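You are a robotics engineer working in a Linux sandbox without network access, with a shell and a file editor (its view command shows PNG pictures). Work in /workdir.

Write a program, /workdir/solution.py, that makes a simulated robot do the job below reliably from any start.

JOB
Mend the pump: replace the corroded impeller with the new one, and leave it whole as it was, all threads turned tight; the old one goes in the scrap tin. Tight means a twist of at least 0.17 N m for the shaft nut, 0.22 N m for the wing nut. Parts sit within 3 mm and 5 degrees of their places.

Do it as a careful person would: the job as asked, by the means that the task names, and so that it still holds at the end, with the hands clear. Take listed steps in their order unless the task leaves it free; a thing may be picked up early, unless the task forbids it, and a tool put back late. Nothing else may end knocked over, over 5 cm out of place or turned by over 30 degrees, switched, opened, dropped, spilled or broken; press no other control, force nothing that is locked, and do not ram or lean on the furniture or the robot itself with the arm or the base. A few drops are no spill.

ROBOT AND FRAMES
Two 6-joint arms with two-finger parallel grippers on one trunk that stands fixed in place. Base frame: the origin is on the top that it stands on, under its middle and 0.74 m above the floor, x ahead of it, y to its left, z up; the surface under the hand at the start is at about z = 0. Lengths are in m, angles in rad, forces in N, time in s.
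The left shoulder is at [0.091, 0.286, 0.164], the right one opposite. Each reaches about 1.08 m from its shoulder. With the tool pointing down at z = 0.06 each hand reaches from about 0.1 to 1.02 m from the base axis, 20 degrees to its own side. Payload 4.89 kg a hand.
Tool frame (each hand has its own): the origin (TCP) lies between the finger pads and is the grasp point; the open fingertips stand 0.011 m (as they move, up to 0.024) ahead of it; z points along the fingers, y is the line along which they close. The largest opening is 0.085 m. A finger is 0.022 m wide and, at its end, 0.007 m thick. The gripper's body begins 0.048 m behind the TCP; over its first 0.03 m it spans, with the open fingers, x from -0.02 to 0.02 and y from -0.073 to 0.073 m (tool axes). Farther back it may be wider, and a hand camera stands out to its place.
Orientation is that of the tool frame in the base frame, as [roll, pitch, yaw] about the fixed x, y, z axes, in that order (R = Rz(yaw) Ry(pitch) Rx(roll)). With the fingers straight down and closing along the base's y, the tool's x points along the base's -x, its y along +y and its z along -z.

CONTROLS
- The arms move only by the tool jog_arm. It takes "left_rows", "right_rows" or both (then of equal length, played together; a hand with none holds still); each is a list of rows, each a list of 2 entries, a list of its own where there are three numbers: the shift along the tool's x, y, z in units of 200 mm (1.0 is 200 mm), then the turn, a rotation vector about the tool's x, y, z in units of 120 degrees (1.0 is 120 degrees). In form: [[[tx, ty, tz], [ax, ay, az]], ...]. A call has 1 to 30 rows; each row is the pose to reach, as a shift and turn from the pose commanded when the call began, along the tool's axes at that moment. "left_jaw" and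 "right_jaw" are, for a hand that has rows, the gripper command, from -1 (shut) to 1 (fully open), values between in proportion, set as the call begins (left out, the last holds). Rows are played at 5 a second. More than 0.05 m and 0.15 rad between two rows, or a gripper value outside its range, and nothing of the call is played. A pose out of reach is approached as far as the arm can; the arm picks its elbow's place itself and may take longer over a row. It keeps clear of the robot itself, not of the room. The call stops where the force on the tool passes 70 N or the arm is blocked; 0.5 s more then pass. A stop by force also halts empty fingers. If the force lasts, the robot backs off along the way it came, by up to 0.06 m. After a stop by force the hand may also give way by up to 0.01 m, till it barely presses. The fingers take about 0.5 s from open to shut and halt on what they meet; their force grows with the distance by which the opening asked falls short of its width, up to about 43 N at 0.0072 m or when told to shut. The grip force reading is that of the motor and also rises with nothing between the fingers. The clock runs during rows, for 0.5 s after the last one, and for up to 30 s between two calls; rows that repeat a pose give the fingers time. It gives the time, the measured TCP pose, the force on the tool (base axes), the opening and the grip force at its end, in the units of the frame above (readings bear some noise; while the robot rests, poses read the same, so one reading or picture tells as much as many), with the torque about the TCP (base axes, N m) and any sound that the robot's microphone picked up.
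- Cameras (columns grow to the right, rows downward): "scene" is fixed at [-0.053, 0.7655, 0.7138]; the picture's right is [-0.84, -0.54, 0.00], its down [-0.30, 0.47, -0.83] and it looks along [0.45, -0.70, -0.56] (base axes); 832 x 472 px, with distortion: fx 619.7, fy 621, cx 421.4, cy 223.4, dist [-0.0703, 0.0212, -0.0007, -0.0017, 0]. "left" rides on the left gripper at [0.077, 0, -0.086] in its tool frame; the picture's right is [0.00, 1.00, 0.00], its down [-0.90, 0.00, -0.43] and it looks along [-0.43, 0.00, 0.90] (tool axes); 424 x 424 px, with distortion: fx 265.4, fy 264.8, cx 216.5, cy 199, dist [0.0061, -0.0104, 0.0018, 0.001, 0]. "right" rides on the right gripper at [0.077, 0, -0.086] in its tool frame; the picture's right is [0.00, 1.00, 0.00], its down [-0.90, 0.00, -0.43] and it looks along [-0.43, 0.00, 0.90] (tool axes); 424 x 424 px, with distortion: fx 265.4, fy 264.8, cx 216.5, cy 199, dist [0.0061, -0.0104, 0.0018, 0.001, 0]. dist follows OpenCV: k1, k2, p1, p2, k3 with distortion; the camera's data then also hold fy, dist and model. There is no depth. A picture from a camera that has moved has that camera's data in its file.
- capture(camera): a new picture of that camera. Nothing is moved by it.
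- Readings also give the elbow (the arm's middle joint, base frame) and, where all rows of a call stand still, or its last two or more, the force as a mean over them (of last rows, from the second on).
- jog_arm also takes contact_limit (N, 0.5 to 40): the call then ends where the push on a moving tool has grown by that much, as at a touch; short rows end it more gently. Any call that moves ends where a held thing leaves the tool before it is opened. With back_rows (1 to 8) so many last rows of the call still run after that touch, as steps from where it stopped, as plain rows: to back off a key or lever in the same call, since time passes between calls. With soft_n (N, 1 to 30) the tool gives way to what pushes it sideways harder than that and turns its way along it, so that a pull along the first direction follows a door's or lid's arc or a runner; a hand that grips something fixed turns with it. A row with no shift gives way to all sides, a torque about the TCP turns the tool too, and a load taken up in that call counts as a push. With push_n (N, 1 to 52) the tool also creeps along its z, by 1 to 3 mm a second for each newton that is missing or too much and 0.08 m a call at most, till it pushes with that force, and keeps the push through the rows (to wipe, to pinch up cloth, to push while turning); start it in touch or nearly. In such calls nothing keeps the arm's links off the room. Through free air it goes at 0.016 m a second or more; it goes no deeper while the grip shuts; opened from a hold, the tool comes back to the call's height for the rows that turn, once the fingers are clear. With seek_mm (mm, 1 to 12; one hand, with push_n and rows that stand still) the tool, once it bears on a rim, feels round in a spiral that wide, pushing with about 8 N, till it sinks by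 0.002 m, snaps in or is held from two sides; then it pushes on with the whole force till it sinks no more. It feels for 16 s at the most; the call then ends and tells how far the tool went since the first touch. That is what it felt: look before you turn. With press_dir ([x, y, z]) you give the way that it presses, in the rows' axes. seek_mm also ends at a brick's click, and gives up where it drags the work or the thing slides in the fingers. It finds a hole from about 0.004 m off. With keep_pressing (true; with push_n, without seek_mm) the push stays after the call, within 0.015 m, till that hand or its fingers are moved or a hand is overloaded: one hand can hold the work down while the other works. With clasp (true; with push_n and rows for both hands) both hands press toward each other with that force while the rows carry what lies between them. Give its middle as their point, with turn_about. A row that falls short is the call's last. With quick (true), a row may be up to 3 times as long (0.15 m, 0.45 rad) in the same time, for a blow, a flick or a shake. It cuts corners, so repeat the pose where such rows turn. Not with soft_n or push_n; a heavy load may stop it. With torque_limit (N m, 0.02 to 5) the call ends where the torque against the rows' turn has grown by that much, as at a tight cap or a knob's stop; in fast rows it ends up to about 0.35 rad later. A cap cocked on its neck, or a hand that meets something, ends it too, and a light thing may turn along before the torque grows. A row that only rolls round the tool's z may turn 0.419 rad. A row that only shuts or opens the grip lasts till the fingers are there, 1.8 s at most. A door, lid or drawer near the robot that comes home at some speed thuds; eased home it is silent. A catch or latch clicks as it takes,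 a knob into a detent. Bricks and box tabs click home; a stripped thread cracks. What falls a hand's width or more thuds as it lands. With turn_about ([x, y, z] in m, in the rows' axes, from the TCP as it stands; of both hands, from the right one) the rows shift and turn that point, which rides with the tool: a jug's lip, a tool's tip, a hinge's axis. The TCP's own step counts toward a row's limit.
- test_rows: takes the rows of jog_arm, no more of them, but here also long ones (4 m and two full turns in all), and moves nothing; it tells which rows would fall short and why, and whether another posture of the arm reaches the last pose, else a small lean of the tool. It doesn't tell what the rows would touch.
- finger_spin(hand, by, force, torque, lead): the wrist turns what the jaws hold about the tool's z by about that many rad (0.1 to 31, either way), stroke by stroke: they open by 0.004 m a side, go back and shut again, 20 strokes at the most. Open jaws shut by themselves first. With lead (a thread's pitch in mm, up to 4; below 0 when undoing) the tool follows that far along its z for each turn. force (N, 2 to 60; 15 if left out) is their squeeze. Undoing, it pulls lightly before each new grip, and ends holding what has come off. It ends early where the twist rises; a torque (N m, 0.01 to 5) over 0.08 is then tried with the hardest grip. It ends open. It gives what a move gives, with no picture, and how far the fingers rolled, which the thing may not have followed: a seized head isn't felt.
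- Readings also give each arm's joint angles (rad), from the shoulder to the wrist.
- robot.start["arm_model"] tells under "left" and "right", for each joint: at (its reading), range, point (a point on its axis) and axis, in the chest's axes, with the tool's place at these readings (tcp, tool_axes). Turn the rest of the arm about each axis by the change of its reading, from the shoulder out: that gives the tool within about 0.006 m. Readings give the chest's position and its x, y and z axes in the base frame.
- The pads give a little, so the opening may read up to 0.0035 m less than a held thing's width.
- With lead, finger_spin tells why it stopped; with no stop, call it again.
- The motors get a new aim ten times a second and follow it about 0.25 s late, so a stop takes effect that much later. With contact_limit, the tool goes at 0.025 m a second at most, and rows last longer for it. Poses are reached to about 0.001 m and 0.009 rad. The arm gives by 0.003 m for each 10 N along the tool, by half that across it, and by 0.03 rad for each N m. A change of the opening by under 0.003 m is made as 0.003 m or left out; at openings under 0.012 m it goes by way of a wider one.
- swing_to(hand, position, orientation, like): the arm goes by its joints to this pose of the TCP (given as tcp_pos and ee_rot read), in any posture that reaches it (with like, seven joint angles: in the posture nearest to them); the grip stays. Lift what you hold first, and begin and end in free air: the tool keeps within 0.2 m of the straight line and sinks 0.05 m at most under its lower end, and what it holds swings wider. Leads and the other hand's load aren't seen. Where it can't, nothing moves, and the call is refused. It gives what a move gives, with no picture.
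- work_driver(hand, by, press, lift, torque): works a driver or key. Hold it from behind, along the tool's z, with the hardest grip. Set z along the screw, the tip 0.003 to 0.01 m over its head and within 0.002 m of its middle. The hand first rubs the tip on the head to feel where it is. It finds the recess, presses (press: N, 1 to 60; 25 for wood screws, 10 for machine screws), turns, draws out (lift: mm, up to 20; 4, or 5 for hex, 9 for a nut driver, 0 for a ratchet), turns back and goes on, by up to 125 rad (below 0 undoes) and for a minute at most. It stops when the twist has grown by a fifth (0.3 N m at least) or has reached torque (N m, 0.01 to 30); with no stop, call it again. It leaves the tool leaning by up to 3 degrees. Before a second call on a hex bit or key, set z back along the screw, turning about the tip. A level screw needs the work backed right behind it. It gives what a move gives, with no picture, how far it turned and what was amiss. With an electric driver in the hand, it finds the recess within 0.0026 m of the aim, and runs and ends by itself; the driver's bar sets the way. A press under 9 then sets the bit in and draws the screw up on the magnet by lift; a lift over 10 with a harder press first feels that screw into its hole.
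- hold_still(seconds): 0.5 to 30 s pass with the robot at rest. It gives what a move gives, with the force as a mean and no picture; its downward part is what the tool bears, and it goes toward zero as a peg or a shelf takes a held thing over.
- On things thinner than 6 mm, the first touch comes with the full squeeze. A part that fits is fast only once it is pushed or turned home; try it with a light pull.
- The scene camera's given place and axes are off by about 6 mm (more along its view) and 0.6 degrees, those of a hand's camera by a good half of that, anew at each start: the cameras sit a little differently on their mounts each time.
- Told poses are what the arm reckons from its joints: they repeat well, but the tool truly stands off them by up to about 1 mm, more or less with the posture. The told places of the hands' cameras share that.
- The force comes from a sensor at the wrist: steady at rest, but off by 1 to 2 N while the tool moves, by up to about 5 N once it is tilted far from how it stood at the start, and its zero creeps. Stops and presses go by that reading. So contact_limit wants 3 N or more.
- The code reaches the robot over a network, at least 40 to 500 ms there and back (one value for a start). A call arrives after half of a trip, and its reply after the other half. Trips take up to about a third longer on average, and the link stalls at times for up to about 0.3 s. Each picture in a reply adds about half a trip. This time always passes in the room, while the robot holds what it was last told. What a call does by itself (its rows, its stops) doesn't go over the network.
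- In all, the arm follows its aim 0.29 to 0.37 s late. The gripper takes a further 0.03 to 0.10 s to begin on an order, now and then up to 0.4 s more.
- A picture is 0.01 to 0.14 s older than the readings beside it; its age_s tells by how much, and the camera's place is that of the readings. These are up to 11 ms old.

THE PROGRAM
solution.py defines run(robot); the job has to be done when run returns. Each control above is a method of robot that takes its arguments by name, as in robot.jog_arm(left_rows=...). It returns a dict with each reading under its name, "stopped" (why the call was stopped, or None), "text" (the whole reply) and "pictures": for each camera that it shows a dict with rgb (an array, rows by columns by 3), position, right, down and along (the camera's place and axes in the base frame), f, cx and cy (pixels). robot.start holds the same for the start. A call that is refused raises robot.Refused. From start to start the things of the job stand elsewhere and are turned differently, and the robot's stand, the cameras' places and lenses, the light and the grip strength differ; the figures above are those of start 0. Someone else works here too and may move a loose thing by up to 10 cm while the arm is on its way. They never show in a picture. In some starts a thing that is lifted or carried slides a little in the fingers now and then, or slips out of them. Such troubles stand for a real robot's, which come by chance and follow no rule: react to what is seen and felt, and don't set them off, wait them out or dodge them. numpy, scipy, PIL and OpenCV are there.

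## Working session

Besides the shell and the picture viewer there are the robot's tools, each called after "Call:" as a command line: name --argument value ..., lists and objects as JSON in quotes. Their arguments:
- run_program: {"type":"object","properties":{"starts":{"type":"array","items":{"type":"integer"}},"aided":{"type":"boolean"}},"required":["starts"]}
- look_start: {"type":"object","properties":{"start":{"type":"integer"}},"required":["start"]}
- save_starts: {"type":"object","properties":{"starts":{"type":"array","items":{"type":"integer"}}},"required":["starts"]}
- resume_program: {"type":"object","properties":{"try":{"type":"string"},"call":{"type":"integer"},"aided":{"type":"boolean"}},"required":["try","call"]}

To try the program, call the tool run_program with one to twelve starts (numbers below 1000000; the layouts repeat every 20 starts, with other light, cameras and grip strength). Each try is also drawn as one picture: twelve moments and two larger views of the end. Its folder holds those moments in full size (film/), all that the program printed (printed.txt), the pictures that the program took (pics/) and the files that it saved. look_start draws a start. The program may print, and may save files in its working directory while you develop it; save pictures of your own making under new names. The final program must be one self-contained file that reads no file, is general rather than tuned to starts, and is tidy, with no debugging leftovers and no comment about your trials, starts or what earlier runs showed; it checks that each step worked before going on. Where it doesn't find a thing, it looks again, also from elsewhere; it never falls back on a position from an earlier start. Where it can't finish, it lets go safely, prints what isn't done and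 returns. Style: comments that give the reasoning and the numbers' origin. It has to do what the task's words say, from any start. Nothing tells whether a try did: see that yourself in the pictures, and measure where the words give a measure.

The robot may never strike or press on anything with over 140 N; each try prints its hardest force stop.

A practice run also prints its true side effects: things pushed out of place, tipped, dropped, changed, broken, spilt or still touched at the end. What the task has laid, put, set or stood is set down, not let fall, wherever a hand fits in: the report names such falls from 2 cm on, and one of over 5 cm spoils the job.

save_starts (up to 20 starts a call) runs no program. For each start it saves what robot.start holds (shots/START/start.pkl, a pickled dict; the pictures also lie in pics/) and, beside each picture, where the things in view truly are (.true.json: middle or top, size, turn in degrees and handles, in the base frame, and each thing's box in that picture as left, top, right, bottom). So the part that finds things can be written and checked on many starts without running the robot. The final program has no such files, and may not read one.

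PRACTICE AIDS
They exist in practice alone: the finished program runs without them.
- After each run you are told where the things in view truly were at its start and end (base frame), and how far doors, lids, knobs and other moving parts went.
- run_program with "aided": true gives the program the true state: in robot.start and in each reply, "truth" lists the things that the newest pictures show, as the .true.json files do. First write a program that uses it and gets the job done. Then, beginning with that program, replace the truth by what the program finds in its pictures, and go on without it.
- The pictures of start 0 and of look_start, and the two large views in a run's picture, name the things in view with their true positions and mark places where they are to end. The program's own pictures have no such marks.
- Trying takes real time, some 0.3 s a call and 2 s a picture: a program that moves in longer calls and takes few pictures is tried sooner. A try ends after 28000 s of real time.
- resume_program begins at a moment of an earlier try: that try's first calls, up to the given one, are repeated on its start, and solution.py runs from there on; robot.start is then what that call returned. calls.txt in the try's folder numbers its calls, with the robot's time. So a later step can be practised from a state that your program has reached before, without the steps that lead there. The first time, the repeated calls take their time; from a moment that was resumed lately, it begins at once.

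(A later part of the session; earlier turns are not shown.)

```bash
cd /workdir; d=$(ls -d runs/* | tail -1); echo $d; cat $d/printed.txt | grep -v '  from' | sed 's/stopped in row \([0-9]*\) (left hand): the \([a-z]*\).*/STOP \1 \2/; s/ m-c \(\[[^]]*\]\) \[[^]]*\]/ \1/; s/ gf .... / /; s/  */ /g' | cut -c1-170
```

```text
runs/010_start0
 found [0.264, -0.03, 0.013] 110.0 0
pick new #10 t=516.9 p [ 0.2638 -0.0298 0.0388] yaw 0.349 [-0. -0.2 -0.2] F [-2.3 1.3 4.8] T [ 0.15 0. -0.01] w 0.0259 
 T new impeller [[0.264, -0.03, 0.234], [0.076, 0.076, 0.026], 110.0, 0, [0.221, 0.247]]
rel -1.5707963267948968
 T new impeller [[0.289, 0.15, 0.234], [0.076, 0.076, 0.026], 0.0, 0, [0.22, 0.247]]
 T new impeller [[0.29, 0.15, 0.183], [0.076, 0.076, 0.026], 1.0, 0, [0.17, 0.197]]
imp (0.0025, 0) 0 #19 t=527.6 p [0.2921 0.15 0.1951] yaw -1.566 [-0. 0. -0.5] F [-0.3 0.3 -1.6] T [-0.04 -0.04 0. ] w 0.0259 STOP 10 force
imp (0.0012, 0) 0 #24 t=537.7 p [0.2904 0.1501 0.17 ] yaw -1.575 [ 0. -0. -0.5] F [ 0.1 -0.3 -1.6] T [ 0.01 0.01 -0.01] w 0.0259 STOP 26 force
imp (0, 0.0012) 0 #29 t=545.7 p [0.2897 0.1502 0.1887] yaw -1.575 [-0.1 -0.1 -0.4] F [-0.4 -0.9 -1.4] T [-0.07 -0.04 -0.02] w 0.0259 STOP 13 force
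imp (0, 0) 0.2 #34 t=553.4 p [0.2902 0.15 0.1918] yaw -1.372 [-0. 0. -0.5] F [-0.3 0.2 -1.5] T [-0.03 -0.06 0. ] w 0.0259 STOP 13 force
imp (0, 0) 0.1 #37 t=559.9 p [0.2901 0.15 0.1801] yaw -1.466 [-0. -0.1 -0.8] F [-0.1 -0.9 -2.6] T [ 0.06 -0.13 -0.02] w 0.0259 STOP 19 force
 T new impeller [[0.29, 0.15, 0.18], [0.076, 0.076, 0.026], 6.0, 0, [0.167, 0.194]]
imp #42 t=569.7 p [0.2898 0.1496 0.1702] yaw -1.570 [-0.1 -0. -0.5] F [-0.4 -0.2 -1.6] T [ 0.02 -0.06 -0.01] w 0.0259 STOP 28 force
 T new impeller [[0.29, 0.15, 0.144], [0.076, 0.076, 0.026], 0.0, 0, [0.131, 0.158]]
 T new impeller [[0.29, 0.15, 0.144], [0.076, 0.076, 0.026], 0.0, 0, [0.131, 0.157]]
 found [0.42, 0.28, 0.008] 14.0 0
pick shaft #56 t=584.6 p [0.4198 0.2801 0.0262] yaw -0.000 [ 0.8 -0.1 -0.3] F [ 0.3 -0.2 0.5] T [ 0.04 0.04 -0.01] w 0.024 
 T shaft nut [[0.42, 0.28, 0.241], [0.025, 0.025, 0.016], 14.0, 0, [0.233, 0.249]]
nut (0.002, 0) #64 t=593.6 p [0.2922 0.1504 0.1932] yaw 1.997 [ 0. -0.1 0.3] F [ 0. -0.6 1. ] T [ 0.04 -0.05 0. ] w 0.024 STOP 4 force
nut (0.001, 0) #67 t=597.5 p [0.2903 0.1498 0.1896] yaw 2.006 [-0.5 -0.4 0.4] F [-3.2 -2.6 1.2] T [ 0.02 -0.04 0.01] w 0.024 STOP 7 force
nut #72 t=603.6 p [0.2902 0.1498 0.1898] yaw 1.997 [0. 0. 0.2] F [0.3 0. 0.6] T [-0.03 0.01 0.01] w 0.024 STOP 6 force
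 T shaft nut [[0.29, 0.15, 0.171], [0.025, 0.025, 0.016], 129.0, 0, [0.163, 0.179]]
first #74 t=609.7 p [0.2901 0.1499 0.1889] yaw -3.200 [-0.1 0.1 1.1] F [-1.2 1. 3.1] T [-0.07 -0.13 0.02] w 0.024 
 T shaft nut [[0.29, 0.15, 0.17], [0.025, 0.025, 0.016], -169.0, 0, [0.162, 0.178]]
pull #76 t=611.2 p [0.2901 0.1499 0.1889] yaw -3.200 [-0.1 0.1 -1.5] F [ 0.1 0.2 -6. ] T [-0.08 -0.15 -0.02] w 0.024 
on 0 #79 t=620.3 p [0.2898 0.15 0.1885] yaw -3.200 [-0.2 0. 0.4] F [-0.4 0.2 0.8] T [ 0.01 -0.08 0.01] w 0.0243 
on 1 #82 t=628.6 p [0.2897 0.15 0.1882] yaw -3.200 [-0.3 0. 1. ] F [0.5 0. 0.9] T [0.02 0.08 0.01] w 0.0243 
on 2 #85 t=636.8 p [0.2898 0.1499 0.1871] yaw -3.200 [-0.2 -0.1 0.7] F [-0.2 0. 0.5] T [ 0.02 -0.06 0.02] w 0.0243 
on 3 #89 t=651.3 p [0.2899 0.15 0.186 ] yaw -3.200 [-0.1 0. 0.4] F [-0.7 -0.5 0.8] T [ 0.07 -0.07 0.01] w 0.0243 
on 4 #93 t=665.8 p [0.2902 0.1502 0.1853] yaw -3.200 [0.2 0.2 0.5] F [ 0.7 -1. 0.4] T [ 0.12 0. -0.03] w 0.0243 
on 5 #97 t=679.8 p [0.2897 0.1499 0.1843] yaw -3.200 [-0.3 -0.1 0.4] F [-0.9 -0.8 0.1] T [ 0.1 -0.12 -0.01] w 0.0248 
on 6 #100 t=687.5 p [0.2899 0.1499 0.184 ] yaw 0.784 [-0.1 -0. 0.4] F [-0.7 -0.2 1.2] T [ 0.01 -0.08 -0.09] w 0.0248 STOP 11 torque
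 T shaft nut [[0.29, 0.15, 0.165], [0.025, 0.025, 0.016], 129.0, 0, [0.157, 0.173]]
tight #102 t=689.0 p [0.2899 0.1499 0.184 ] yaw 0.754 [-0.1 -0. 0.4] F [-0.6 -0.5 0.5] T [ 0.08 -0.02 0.05] w 0.0248 
tight #103 t=690.2 p [0.2899 0.1499 0.184 ] yaw 0.724 [-0.1 -0. 0.4] F [-0.2 -0.6 0.6] T [0.06 0. 0.08] w 0.0248 
tight #104 t=691.5 p [0.2899 0.1499 0.184 ] yaw 0.694 [-0.1 -0. 0.4] F [-1.5 0.2 1.6] T [-0.01 -0.16 0.09] w 0.0248 
tight #105 t=692.8 p [0.2899 0.1499 0.184 ] yaw 0.664 [-0.1 -0. 0.4] F [ 0.5 -0.9 0.6] T [0.11 0.04 0.13] w 0.0248 
tight #106 t=694.1 p [0.2899 0.1499 0.184 ] yaw 0.634 [-0.1 -0. 0.4] F [ 0.5 -1.5 0.2] T [0.22 0.01 0.08] w 0.0248 
tight #107 t=695.3 p [0.2899 0.1499 0.184 ] yaw 0.604 [-0.1 -0. 0.4] F [ 0.9 -0.4 -0.3] T [0.13 0.04 0.04] w 0.0248 
tight #108 t=696.6 p [0.2899 0.1499 0.184 ] yaw 0.574 [-0.1 -0. 0.4] F [ 1.7 -1.7 -0.3] T [0.2 0.1 0.05] w 0.0248 
tight #109 t=697.9 p [0.2899 0.1499 0.184 ] yaw 0.544 [-0.1 -0. 0.4] F [ 0.3 -0.4 0.3] T [0.16 0.05 0.09] w 0.0248 
tight #110 t=699.2 p [0.2899 0.1499 0.184 ] yaw 0.514 [-0.1 -0. 0.4] F [ 0.3 -1.5 0.8] T [ 0.09 -0.01 0.11] w 0.0248 
tight #111 t=700.5 p [0.2899 0.1498 0.184 ] yaw 0.484 [-0.1 -0.1 0.4] F [-1.4 1.6 2.8] T [-0.15 -0.09 0.25] w 0.0248 
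tight #112 t=701.7 p [0.2899 0.1498 0.1839] yaw 0.454 [-0.1 -0.1 0.3] F [-1. 0.6 2. ] T [-0.1 -0.03 0.27] w 0.0248 
tight #113 t=703.1 p [0.2899 0.1498 0.1839] yaw 0.424 [-0.1 -0.1 0.3] F [-0.6 -0.8 1.1] T [-0.07 -0.05 0.23] w 0.0248 
tight #114 t=704.4 p [0.29 0.1498 0.1839] yaw 0.394 [-0. -0.1 0.3] F [-1.4 0.2 1.4] T [-0.08 -0.13 0.31] w 0.0248 
tight #115 t=705.6 p [0.2899 0.1499 0.1839] yaw 0.364 [-0.1 -0. 0.3] F [-0.3 0.5 0.8] T [0.14 0.02 0.23] w 0.0248 
let go #116 t=707.1 p [0.29 0.1499 0.184 ] yaw 0.364 [-0. -0. 0.4] F [-0.1 -0.1 -0.1] T [-0.01 -0.02 0. ] w 0.0355 gf 0.0 
regrip #117 t=708.6 p [0.29 0.1499 0.1841] yaw 0.364 [-0. -0. 0.5] F [-0.5 0.2 1. ] T [ 0.13 -0.03 -0.02] w 0.0248 
back #118 t=709.9 p [0.29 0.1499 0.1841] yaw 0.379 [-0. -0. 0.5] F [-0.4 0.2 0. ] T [-0.15 -0.06 -0.12] w 0.0248 
back #119 t=711.1 p [0.29 0.1499 0.1841] yaw 0.394 [-0. -0. 0.5] F [ 0.6 -0.9 -0.3] T [ 0.19 0.01 -0.14] w 0.0248 
back #120 t=712.4 p [0.2899 0.1499 0.184 ] yaw 0.409 [-0.1 -0. 0.4] F [-1. 0.8 1.1] T [-0.06 -0.08 -0.02] w 0.0248 
back #121 t=713.7 p [0.2899 0.1499 0.184 ] yaw 0.424 [-0.1 -0. 0.4] F [-0.4 -0.4 0.7] T [ 0.2 -0.09 -0.06] w 0.0248 
back #122 t=715.0 p [0.2899 0.1499 0.184 ] yaw 0.439 [-0.1 -0. 0.4] F [-1.1 0.8 1.5] T [-0.12 -0.06 0.02] w 0.0248 
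back #123 t=716.3 p [0.2899 0.1499 0.184 ] yaw 0.454 [-0.1 -0. 0.4] F [ 0.5 -0.9 0.1] T [ 0.21 -0.02 -0.07] w 0.0248 
retight #124 t=717.5 p [0.2899 0.1499 0.184 ] yaw 0.424 [-0.1 -0. 0.4] F [-0.9 -1. -0.3] T [-0.04 -0.16 0.3 ] w 0.0248 
retight #125 t=718.8 p [0.2899 0.1499 0.1839] yaw 0.394 [-0.1 -0. 0.3] F [-0.7 -0.2 0.9] T [-0.06 -0.09 0.3 ] w 0.0248 
retight #126 t=720.1 p [0.29 0.1499 0.1839] yaw 0.364 [-0. -0. 0.3] F [-1.3 -0.6 1.9] T [ 0.06 -0.11 0.29] w 0.0248 
retight #127 t=721.4 p [0.29 0.1499 0.1839] yaw 0.334 [-0. -0. 0.3] F [-1.5 0.2 1.5] T [-0.08 -0.15 0.24] w 0.0248 
retight #128 t=722.6 p [0.29 0.1498 0.1839] yaw 0.304 [-0. -0.1 0.3] F [-1.4 -0.4 0.8] T [-0.04 -0.18 0.18] w 0.0248 
retight #129 t=723.9 p [0.29 0.1498 0.1838] yaw 0.274 [-0. -0.1 0.2] F [ 0.1 -1.2 0.6] T [ 0.03 -0.05 0.12] w 0.0248 
retight #130 t=725.2 p [0.2901 0.1498 0.1838] yaw 0.244 [ 0.1 -0.1 0.2] F [-0.8 0.4 1.2] T [ 0.03 -0.08 0.21] w 0.0248 
retight #131 t=726.5 p [0.2901 0.1498 0.1838] yaw 0.214 [ 0.1 -0.1 0.2] F [-0.8 0.1 1.6] T [ 0.04 -0.02 0.16] w 0.0248 
 T shaft nut [[0.29, 0.15, 0.165], [0.025, 0.025, 0.016], 107.0, 0, [0.157, 0.173]]
 found [0.499, 0.2, 0.014] -90.0 0
pick diff #142 t=739.2 p [0.4991 0.1999 0.0337] yaw -1.571 [ 0.1 -0.1 0.7] F [0. 0. 0.1] T [0. 0.02 0. ] w 0.0419 
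 T diffuser plate [[0.498, 0.201, 0.24], [0.094, 0.094, 0.027], -90.0, 0, [0.227, 0.254]]
diff (0.002, 0) #150 t=751.7 p [0.2929 0.15 0.1817] yaw -1.568 [0.1 0. 0.3] F [0.4 0. 1. ] T [0.05 0.03 0.01] w 0.0419 STOP 23 force
diff (0.001, 0) #155 t=761.3 p [0.2917 0.1494 0.1819] yaw -1.568 [-0.1 -0. 0.2] F [-0.7 -0.2 0.8] T [ 0.06 -0.13 0.02] w 0.0419 STOP 22 force
diff #160 t=770.9 p [0.2907 0.1498 0.1818] yaw -1.577 [-0.1 -0.1 0.3] F [-0.7 -0.8 1.1] T [ 0.12 -0.1 0.03] w 0.0419 STOP 22 force
 T diffuser plate [[0.291, 0.15, 0.162], [0.094, 0.094, 0.027], -90.0, 0, [0.148, 0.175]]
 T pump cover [[0.464, 0.52, 0.026], [0.15, 0.141, 0.052], -90.0, 0, [0.0, 0.052]]
cover #169 t=784.7 p [0.4484 0.5189 0.0567] yaw 1.571 [-1.2 -0.6 -1.3] F [-0.2 -1.1 -0.1] T [ 0.12 -0.27 -0.07] w 0.0339 
 T pump cover [[0.304, 0.152, 0.25], [0.15, 0.141, 0.052], -90.0, 0, [0.224, 0.276]]
cover (0.002, 0) 0 #177 t=795.0 p [0.2922 0.1502 0.2316] yaw 1.571 [-0. -0.1 -0.6] F [-0.2 -0.5 -1.9] T [ 0.08 -0.03 0. ] w 0.0339 STOP 9 force
cover (0.001, 0) 0 #182 t=803.9 p [0.2908 0.15 0.2119] yaw 1.572 [ 0. -0.1 -0.8] F [ 0.3 -0.7 -2.5] T [0.1 0.05 0.01] w 0.0339 STOP 21 force
cover (0, 0) 0.025 #187 t=810.7 p [0.2905 0.1497 0.2312] yaw 1.597 [ 0.1 -0.1 -0.8] F [ 0.4 -0.7 -2.6] T [ 0.09 -0.15 -0.05] w 0.0339 STOP 9 force
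cover (0, 0) 0.012 #192 t=817.1 p [0.29 0.1502 0.2312] yaw 1.589 [ 0. -0.1 -0.7] F [ 0.1 -0.5 -2.3] T [0.06 0.01 0.01] w 0.0339 STOP 9 force
cover #197 t=826.2 p [0.2903 0.1498 0.212 ] yaw 1.564 [ 0. -0.1 -0.6] F [ 0.1 -0.7 -2. ] T [0.1 0.02 0.01] w 0.0339 STOP 21 force
 T pump cover [[0.305, 0.151, 0.181], [0.15, 0.141, 0.052], -90.0, 0, [0.155, 0.207]]
 found [0.34, 0.37, 0.011] 90.0 0
pick wing #210 t=839.9 p [0.3395 0.37 0.0252] yaw 1.571 [-1.1 0.6 -0.3] F [-0.5 -0.6 0.6] T [ 0.08 -0.09 0. ] w 0.0179 
 T wing nut [[0.339, 0.37, 0.245], [0.036, 0.018, 0.022], 90.0, 1, [0.234, 0.257]]
 T wing nut [[0.4, 0.37, 0.011], [0.036, 0.018, 0.022], 88.0, 0, [0.0, 0.022]]
 T wing nut [[0.46, 0.37, 0.011], [0.036, 0.018, 0.022], 91.0, 0, [0.0, 0.022]]
wing (0.002, 0) #218 t=849.0 p [0.3669 0.1501 0.1998] yaw 1.573 [-0. -0.2 0.2] F [-0.2 -1.5 0.6] T [ 0.17 -0.06 0. ] w 0.0179 STOP 5 force
wing (0.001, 0) #223 t=855.1 p [0.3641 0.1498 0.1959] yaw 1.573 [ 0. -0.1 0.2] F [ 0. -0.5 0.8] T [0.09 0.01 0. ] w 0.0179 STOP 7 force
wing #227 t=860.0 p [0.364 0.1501 0.1963] yaw 1.573 [-0. -0.1 0.3] F [-0.1 -0.5 0.9] T [0.08 0. 0.01] w 0.0179 STOP 7 force
 T wing nut [[0.364, 0.15, 0.182], [0.036, 0.018, 0.022], 90.0, 0, [0.17, 0.193]]
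 T wing nut [[0.4, 0.37, 0.011], [0.036, 0.018, 0.022], 88.0, 0, [0.0, 0.022]]
 T wing nut [[0.46, 0.37, 0.011], [0.036, 0.018, 0.022], 91.0, 0, [0.0, 0.022]]
first #229 t=864.1 p [0.364 0.1502 0.1953] yaw -1.571 [-0. 0. 0.8] F [-0.4 -0.2 3.1] T [0.04 0.03 0.01] w 0.0179 
 T wing nut [[0.364, 0.15, 0.181], [0.036, 0.018, 0.022], -90.0, 0, [0.17, 0.192]]
 T wing nut [[0.4, 0.37, 0.011], [0.036, 0.018, 0.022], 88.0, 0, [0.0, 0.022]]
 T wing nut [[0.46, 0.37, 0.011], [0.036, 0.018, 0.022], 91.0, 0, [0.0, 0.022]]
pull #231 t=865.6 p [0.364 0.1502 0.1953] yaw -1.571 [-0. 0. -1.5] F [ 0.2 -0.6 -2.4] T [ 0.06 -0.04 -0.05] w 0.0179 
on 0 #234 t=872.4 p [0.364 0.1502 0.1948] yaw -1.571 [0. 0.2 0.1] F [-0.3 -0.6 0.3] T [ 0.07 -0.05 0.04] w 0.0179 
on 1 #237 t=880.6 p [0.3641 0.1499 0.1941] yaw -1.571 [ 0.1 -0.1 0.1] F [-0.2 -0.2 0. ] T [ 0.03 -0.01 0.04] w 0.0179 
on 2 #240 t=888.2 p [0.364 0.1498 0.1941] yaw -1.571 [ 0. -0.2 0.7] F [-0.9 -0.4 3.4] T [ 0.11 -0.07 0.04] w 0.0179 
on 3 #243 t=894.7 p [0.3641 0.1499 0.1932] yaw -1.571 [ 0.1 -0.1 0.4] F [-0.4 -0.2 0.4] T [ 0.04 -0.07 0.03] w 0.0179 
on 4 #246 t=902.1 p [0.3639 0.1499 0.1925] yaw -1.571 [-0.1 -0.1 0.3] F [ 0.2 -0.6 0.2] T [0.08 0.04 0.04] w 0.0179 
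on 5 #249 t=908.9 p [0.3641 0.15 0.1917] yaw -1.571 [0.1 0. 0.2] F [-0.5 -0.4 0.6] T [ 0.06 -0.03 0.03] w 0.0179 
on 6 #252 t=916.8 p [0.364 0.1498 0.1908] yaw -1.571 [ 0. -0.2 -0.1] F [-0.5 -0.3 0.2] T [ 0.04 -0.06 0.04] w 0.0179 
on 7 #255 t=924.4 p [0.364 0.1499 0.1911] yaw -1.571 [ 0. -0.1 0.8] F [-0.8 1. 2.9] T [-0.01 -0.06 0.03] w 0.0179 
on 8 #258 t=932.2 p [0.3641 0.1499 0.1902] yaw -1.571 [ 0.1 -0.1 0.5] F [ 0. -0.4 0.8] T [0.06 0.03 0. ] w 0.0179 
on 9 #261 t=945.2 p [0.364 0.1497 0.1896] yaw -1.571 [ 0. -0.3 0.6] F [0.4 0. 0.2] T [0.01 0.07 0.02] w 0.0179 
on 10 #264 t=958.8 p [0.364 0.1502 0.189 ] yaw -1.571 [0. 0.2 0.6] F [-0.2 0.1 0.4] T [-0.01 -0.01 0.04] w 0.0179 
on 11 #267 t=964.4 p [0.3641 0.1503 0.189 ] yaw 1.260 [-0. -0. -0.] F [-0.3 -0.3 -0.1] T [ 0.04 -0.06 -0.06] w 0.0179 STOP 3 torque
 T wing nut [[0.364, 0.15, 0.174], [0.036, 0.018, 0.022], 72.0, 0, [0.163, 0.185]]
 T wing nut [[0.4, 0.37, 0.011], [0.036, 0.018, 0.022], 88.0, 0, [0.0, 0.022]]
 T wing nut [[0.46, 0.37, 0.011], [0.036, 0.018, 0.022], 91.0, 0, [0.0, 0.022]]
tight #269 t=965.9 p [0.3641 0.1502 0.189 ] yaw 1.230 [-0. -0.1 -0. ] F [-0.1 -0.3 0.1] T [ 0.04 -0.01 0.07] w 0.0179 
tight #270 t=967.2 p [0.3641 0.1502 0.189 ] yaw 1.200 [-0. -0.1 -0. ] F [-0.3 -0.6 1.1] T [ 0.09 -0.03 0.06] w 0.0179 
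tight #271 t=968.5 p [0.3641 0.1502 0.189 ] yaw 1.170 [-0. -0.1 -0. ] F [0. 0.1 0.6] T [ 0. -0.01 0.05] w 0.0179 
tight #272 t=969.7 p [0.3641 0.1502 0.189 ] yaw 1.140 [-0. -0.1 -0. ] F [0. 0.4 0.6] T [-0.06 0. 0.06] w 0.0179 
tight #273 t=971.0 p [0.3641 0.1502 0.189 ] yaw 1.110 [-0. -0.1 -0. ] F [-0.2 0.2 0.6] T [-0.04 -0.05 0.04] w 0.0179 
tight #274 t=972.3 p [0.3641 0.1502 0.189 ] yaw 1.080 [-0. -0.1 -0. ] F [-0.3 -0.2 0.9] T [ 0.03 -0.08 0.06] w 0.0179 
tight #275 t=973.5 p [0.3641 0.1502 0.189 ] yaw 1.050 [-0. -0.1 -0. ] F [ 0.1 -0.1 0.2] T [-0.01 0.01 0.08] w 0.0179 
tight #276 t=974.8 p [0.3642 0.1502 0.189 ] yaw 1.020 [ 0.1 -0.1 -0. ] F [-0.6 0.3 1.3] T [-0.03 0.01 0.07] w 0.0179 
tight #277 t=976.1 p [0.3642 0.1502 0.189 ] yaw 0.990 [ 0.1 -0.1 -0. ] F [-1.2 -0.2 0.9] T [ 0.02 -0.12 0.06] w 0.0179 
tight #278 t=977.4 p [0.3642 0.1502 0.189 ] yaw 0.960 [ 0.1 -0.1 -0. ] F [-1.2 0.2 1.9] T [0.01 0. 0.08] w 0.0179 
tight #279 t=978.7 p [0.3642 0.1502 0.189 ] yaw 0.930 [ 0.1 -0.1 -0. ] F [-0.2 -0.4 0.1] T [ 0.01 -0.02 0.1 ] w 0.0179 
tight #280 t=979.9 p [0.3642 0.1502 0.189 ] yaw 0.900 [ 0.1 -0.1 -0. ] F [-1.2 0.2 0.8] T [ 0.03 -0.05 0.13] w 0.0179 
tight #281 t=981.2 p [0.3642 0.1503 0.189 ] yaw 0.870 [ 0.1 -0. -0. ] F [-0.8 0.8 1.3] T [-0.09 -0.08 0.1 ] w 0.0179 
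tight #282 t=982.5 p [0.3642 0.1503 0.1889] yaw 0.840 [ 0.1 -0. -0.1] F [ 0.9 -0.7 0. ] T [0.1 0.09 0.13] w 0.0179 
let go #283 t=984.2 p [0.3643 0.1502 0.1889] yaw 0.840 [ 0.2 -0.1 -0.1] F [ 0.1 -0.4 -0.1] T [0.07 0. 0.01] w 0.0456 gf 0.0 
regrip #284 t=985.7 p [0.3642 0.1502 0.1892] yaw 0.840 [ 0.1 -0.1 0.2] F [-0.3 0. 1.2] T [0.02 0. 0.01] w 0.0179 
back #285 t=987.0 p [0.3642 0.1502 0.1892] yaw 0.855 [ 0.1 -0.1 0.2] F [ 0.1 -0.2 0.2] T [ 0.05 0. -0.09] w 0.0179 
back #286 t=988.2 p [0.3642 0.1503 0.1892] yaw 0.870 [ 0.1 -0. 0.2] F [-0.6 0.3 1.5] T [ 0.03 0. -0.07] w 0.0179 
back #287 t=989.5 p [0.3642 0.1503 0.1892] yaw 0.885 [ 0.1 -0. 0.2] F [-0.4 0. 0.3] T [ 0.05 -0.09 -0.07] w 0.0179 
back #288 t=990.8 p [0.3642 0.1503 0.1892] yaw 0.900 [ 0.1 -0. 0.2] F [-0.6 0.3 0.1] T [ 0. -0.1 -0.05] w 0.0179 
back #289 t=992.0 p [0.3642 0.1503 0.1892] yaw 0.915 [ 0.1 -0. 0.2] F [-0.8 0. -0.1] T [ 0.02 -0.09 -0.06] w 0.0179 
back #290 t=993.3 p [0.3642 0.1503 0.1892] yaw 0.930 [ 0.1 -0. 0.2] F [-0.1 0.3 0.4] T [-0.02 -0.01 -0.05] w 0.0179 
retight #291 t=994.6 p [0.3642 0.1503 0.1892] yaw 0.900 [ 0.1 -0. 0.2] F [ 0.7 0.4 -0.2] T [-0.07 0.08 0.09] w 0.0179 
retight #292 t=995.9 p [0.3642 0.1503 0.1892] yaw 0.870 [ 0.1 -0. 0.2] F [ 0.4 -1.1 0.1] T [0.13 0.02 0.07] w 0.0179 
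retight #293 t=997.1 p [0.3642 0.1503 0.1892] yaw 0.840 [ 0.1 -0. 0.2] F [-0.5 -0.4 0.5] T [ 0.05 -0.12 0.05] w 0.0176 
retight #294 t=998.4 p [0.3642 0.1503 0.1892] yaw 0.810 [ 0.1 -0. 0.2] F [-0.6 0.1 0.3] T [ 0. -0.05 0.06] w 0.0176 
retight #295 t=999.7 p [0.3642 0.1503 0.1892] yaw 0.780 [ 0.1 -0. 0.2] F [-0.2 -0.1 1.3] T [0.04 0.01 0.06] w 0.0176 
retight #296 t=1001.0 p [0.3643 0.1503 0.1892] yaw 0.750 [ 0.2 -0. 0.2] F [-0.3 0.2 0.2] T [-0.01 -0.08 0.08] w 0.0176 
retight #297 t=1002.2 p [0.3643 0.1503 0.1892] yaw 0.720 [ 0.2 -0. 0.2] F [0.2 0.8 0.5] T [-0.13 0.01 0.11] w 0.0173 
retight #298 t=1003.5 p [0.3643 0.1503 0.1892] yaw 0.690 [ 0.2 -0. 0.2] F [-0.7 0.3 0.6] T [-0.06 -0.01 0.13] w 0.0173 
 T wing nut [[0.364, 0.15, 0.174], [0.036, 0.018, 0.022], 54.0, 0, [0.163, 0.185]]
 T wing nut [[0.4, 0.37, 0.011], [0.036, 0.018, 0.022], 88.0, 0, [0.0, 0.022]]
 T wing nut [[0.46, 0.37, 0.011], [0.036, 0.018, 0.022], 91.0, 0, [0.0, 0.022]]
```

```bash
cd /workdir && ls -la . dev runs && cat dev/lib1.py
```

```text
.:
total 44
drwxr-xr-x  8 agent agent  4096 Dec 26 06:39 .
drwxr-xr-x 22 root  root   4096 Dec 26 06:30 ..
drwxr-xr-x  2 agent agent  4096 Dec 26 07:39 dev
drwxr-xr-x  2 agent agent  4096 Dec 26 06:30 pics
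drwxr-xr-x 17 agent agent  4096 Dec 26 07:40 runs
drwxr-xr-x 22 agent agent  4096 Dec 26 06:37 shots
-rw-r--r--  1 agent agent 11473 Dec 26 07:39 solution.py
drwxr-xr-x  3 agent agent  4096 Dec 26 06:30 start0
drwxr-xr-x  2 agent agent  4096 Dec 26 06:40 tmp

dev:
total 68
drwxr-xr-x 2 agent agent 4096 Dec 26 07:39 .
drwxr-xr-x 8 agent agent 4096 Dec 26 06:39 ..
-rw-r--r-- 1 agent agent 1412 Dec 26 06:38 e1.py
-rw-r--r-- 1 agent agent  831 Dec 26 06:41 e2.py
-rw-r--r-- 1 agent agent  560 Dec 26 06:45 e3.py
-rw-r--r-- 1 agent agent 1445 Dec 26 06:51 e4.py
-rw-r--r-- 1 agent agent 2371 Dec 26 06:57 e5.py
-rw-r--r-- 1 agent agent 1411 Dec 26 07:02 e6.py
-rw-r--r-- 1 agent agent 2679 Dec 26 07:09 e7.py
-rw-r--r-- 1 agent agent 2853 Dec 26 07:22 e8.py
-rw-r--r-- 1 agent agent 5284 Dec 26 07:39 e9.py
-rw-r--r-- 1 agent agent 3740 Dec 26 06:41 lib0.py
-rw-r--r-- 1 agent agent 6189 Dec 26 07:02 lib1.py
-rw-r--r-- 1 agent agent  648 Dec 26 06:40 mont.py
-rw-r--r-- 1 agent agent  470 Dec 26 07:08 showreach.py

runs:
total 68
drwxr-xr-x 17 agent agent 4096 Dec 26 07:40 .
drwxr-xr-x  8 agent agent 4096 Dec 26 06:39 ..
drwxr-xr-x  4 agent agent 4096 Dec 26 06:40 002_start0
drwxr-xr-x  4 agent agent 4096 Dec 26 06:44 003_start0
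drwxr-xr-x  4 agent agent 4096 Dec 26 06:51 004_start0
drwxr-xr-x  4 agent agent 4096 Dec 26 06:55 005_start1
drwxr-xr-x  4 agent agent 4096 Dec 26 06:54 005_start2
drwxr-xr-x  4 agent agent 4096 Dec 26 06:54 005_start3
drwxr-xr-x  4 agent agent 4096 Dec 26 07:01 006_start0
drwxr-xr-x  4 agent agent 4096 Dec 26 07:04 007_start0
drwxr-xr-x  4 agent agent 4096 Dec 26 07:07 007_start12
drwxr-xr-x  4 agent agent 4096 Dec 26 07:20 008_start0
drwxr-xr-x  4 agent agent 4096 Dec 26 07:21 008_start4
drwxr-xr-x  4 agent agent 4096 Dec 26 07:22 008_start6
drwxr-xr-x  4 agent agent 4096 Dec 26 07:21 008_start7
drwxr-xr-x  4 agent agent 4096 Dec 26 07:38 009_start0
drwxr-xr-x  4 agent agent 4096 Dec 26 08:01 010_start0
import numpy as np, time, pickle, json
from scipy.spatial.transform import Rotation as Rot
from PIL import Image
np.set_printoptions(precision=4, suppress=True, linewidth=200)
PI = np.pi
FLIP = np.diag([-1., 1., -1.])
def Rz(a): return Rot.from_euler('z', a).as_matrix()
def Ry(a): return Rot.from_euler('y', a).as_matrix()
def down(yaw=0.0, lean=0.0): return Rz(yaw) @ Ry(-lean) @ FLIP
def tip(w): return 0.011 + np.sqrt(0.0575**2 - (0.037 - (0.085 - w) / 2)**2) - 0.044
def wrap(a, per=2 * PI): return (a + per / 2) % per - per / 2
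def yaw_of(R): return np.arctan2(-R[0, 1], R[1, 1])

class Arm:
    def __init__(s, bot, name):
        s.bot, s.name = bot, name
        s.sync()
    def sync(s):
        s.cp, s.cR = s.p, s.R
        s.cp = s.cp - s.F * [0.00015, 0.00015, 0.0003]
    p = property(lambda s: np.array(s.bot.last[s.name + '_tcp_pos']))
    R = property(lambda s: Rot.from_euler('xyz', s.bot.last[s.name + '_ee_rot']).as_matrix())
    F = property(lambda s: np.array(s.bot.last[s.name + '_ft_force']))
    T = property(lambda s: np.array(s.bot.last[s.name + '_wrist_torque']))
    w = property(lambda s: s.bot.last[s.name + '_gripper_width'])
    q = property(lambda s: np.array(s.bot.last[s.name + '_joint angles']))
    @property
    def yaw(s):
        y = yaw_of(s.cR); g = s.q[0] - s.q[6] if s.name == 'right' else s.q[6] - s.q[0]
        return g + wrap(y - g)
    def play(s, poses, jaw=None, **kw):
        """absolute poses; at most 30"""
        rows = []; prev = np.zeros(3)
        for p, R in poses:
            rv = Rot.from_matrix(s.cR.T @ R).as_rotvec(); a = np.linalg.norm(rv)
            if a > 1e-6:
                rv = min([rv + k * 2 * PI * rv / a for k in (-1, 0, 1)], key=lambda v: np.linalg.norm(v - prev))
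            prev = rv
            rows.append([(s.cR.T @ (p - s.cp) / 0.2).tolist(), (rv / np.radians(120)).tolist()])
        a = {s.name + '_rows': rows}
        if jaw is not None: a[s.name + '_jaw'] = float(np.clip(jaw / 0.085 * 2 - 1, -1, 1))
        r = s.bot.call('jog_arm', **a, **kw)
        if r['stopped'] or any(k in kw for k in ('push_n', 'soft_n', 'seek_mm')) or 'out of reach' in r['text']: s.sync()
        else: s.cp, s.cR = np.array(poses[-1][0]), poses[-1][1]
        extra(r)
        return r
    def path(s, p=None, yaw=None, lean=0.0, step=0.045, astep=0.14):
        p = s.cp if p is None else np.array(p, float); y0 = s.yaw; yaw = y0 if yaw is None else yaw
        t0 = Rot.from_matrix(down(y0).T @ s.cR).as_rotvec(); t1 = Rot.from_matrix(down(0).T @ down(0, lean)).as_rotvec()
        n = max(1, int(np.ceil(max(np.linalg.norm(p - s.cp) / step, np.hypot(yaw - y0, np.linalg.norm(t1 - t0)) / astep))))
        return [(s.cp + (p - s.cp) * k / n, down(y0 + (yaw - y0) * k / n) @ Rot.from_rotvec(t0 + (t1 - t0) * k / n).as_matrix()) for k in range(1, n + 1)]
    def move(s, p=None, yaw=None, lean=0.0, step=0.045, astep=0.14, pre=0, hold=0, jaw=None, **kw):
        P = s.path(p, yaw, lean, step, astep); P = [(s.cp, s.cR)] * pre + P + P[-1:] * hold
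        for i in range(0, len(P), 30):
            r = s.play(P[i:i + 30], jaw, **kw)
            if r['stopped']: break
        return r
    def grip(s, w, n=3): return s.play([(s.cp, s.cR)] * n, w)
    def show(s, tag=''):
        l = s.bot.last
        e = Rot.from_matrix(s.R @ s.cR.T).as_rotvec()
        print('%-10s #%d t=%.1f' % (tag, s.bot.n, l['t']), 'p', s.p, 'yaw %.3f' % s.yaw, 'm-c', np.round((s.p - s.cp) * 1000, 1), np.round(e * 1000), 'F', s.F, 'T', s.T, 'w', s.w, 'gf', l[s.name + '_grip_force'], l['stopped'] or '')

class Bot:
    def __init__(s, robot):
        s.robot = robot; s.last = dict(robot.start); s.L = Arm(s, 'left'); s.Rr = Arm(s, 'right'); s.n = 0
    def call(s, f, **kw):
        r = getattr(s.robot, f)(**kw); s.n += 1
        s.last.update(r)
        return r
    def snap(s, cam, name, show=None):
        r = s.call('capture', camera=cam)
        pic = r['pictures'][cam]
        Image.fromarray(pic['rgb']).save(name + '.png')
        pickle.dump({'pic': pic, 'truth': r.get('truth'), 'state': {k: v for k, v in s.last.items() if k not in ('pictures', 'text', 'truth')}}, open(name + '.pkl', 'wb'))
        for t in r.get('truth') or []:
            if show is not None and any(n in t['name'] for n in show):
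                print('   T', t['name'], [v for k, v in t.items() if k not in ('box', 'name')])
        return r
def extra(r):
    ls = [l for l in r['text'].split('\n') if not l.startswith(('t:', 'left_', 'right_', 'chest', 'right joints', 'left joints', 'stopped'))]
    if ls: print('   TEXT', ls)
CAM_P = np.array([0.077, 0, -0.086]); CAM_A = np.array([-0.43, 0, 0.903]); CAM_A /= np.linalg.norm(CAM_A)
def look(A, target, dist, yaw, tilt, **kw):
    lean = tilt - np.radians(25.5); R = down(yaw, lean)
    return A.move(np.array(target) - dist * (R @ CAM_A) - R @ CAM_P, yaw, lean, **kw)
def q1_of(p):
    d = np.array(p[:2]) - [0.06, -0.42]
    return np.arctan2(d[1], d[0]) - np.arcsin(0.1333 / np.linalg.norm(d))
def base_of(A): return np.array([0.06, 0.42 if A.name == 'left' else -0.42])
def arc(A, ang, rad=0.45, z=0.45, q6=0.0):
    """swing round the own base to the bearing ang"""
    B = base_of(A); d = A.cp[:2] - B; a0 = np.arctan2(d[1], d[0]); r0 = np.linalg.norm(d); z0 = A.cp[2]; y0 = A.yaw
    sg = 1 if A.name == 'left' else -1
    y1 = ang + sg * np.arcsin(0.1333 / rad) + q6
    n = int(max(abs(ang - a0) * max(r0, rad) / 0.1, abs(y1 - y0) / 0.3, 2)) + 2
    P = []
    for k in range(1, n + 1):
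        u = k / n; v = min(1, 2.5 * u); a = a0 + (ang - a0) * u; r = r0 + (rad - r0) * v
        P.append((np.array([*(B + r * np.array([np.cos(a), np.sin(a)])), z0 + (z - z0) * v]), down(y0 + (y1 - y0) * u)))
    return A.play(P, quick=True)
def test(A, poses):
    rows = []; prev = np.zeros(3)
    for p, R in poses:
        rv = Rot.from_matrix(A.cR.T @ R).as_rotvec(); a = np.linalg.norm(rv)
        if a > 1e-6: rv = min([rv + k * 2 * PI * rv / a for k in (-1, 0, 1)], key=lambda v: np.linalg.norm(v - prev))
        prev = rv
        rows.append([(A.cR.T @ (np.array(p) - A.cp) / 0.2).tolist(), (rv / np.radians(120)).tolist()])
    return A.bot.robot.test_rows(**{A.name + '_rows': rows})
```

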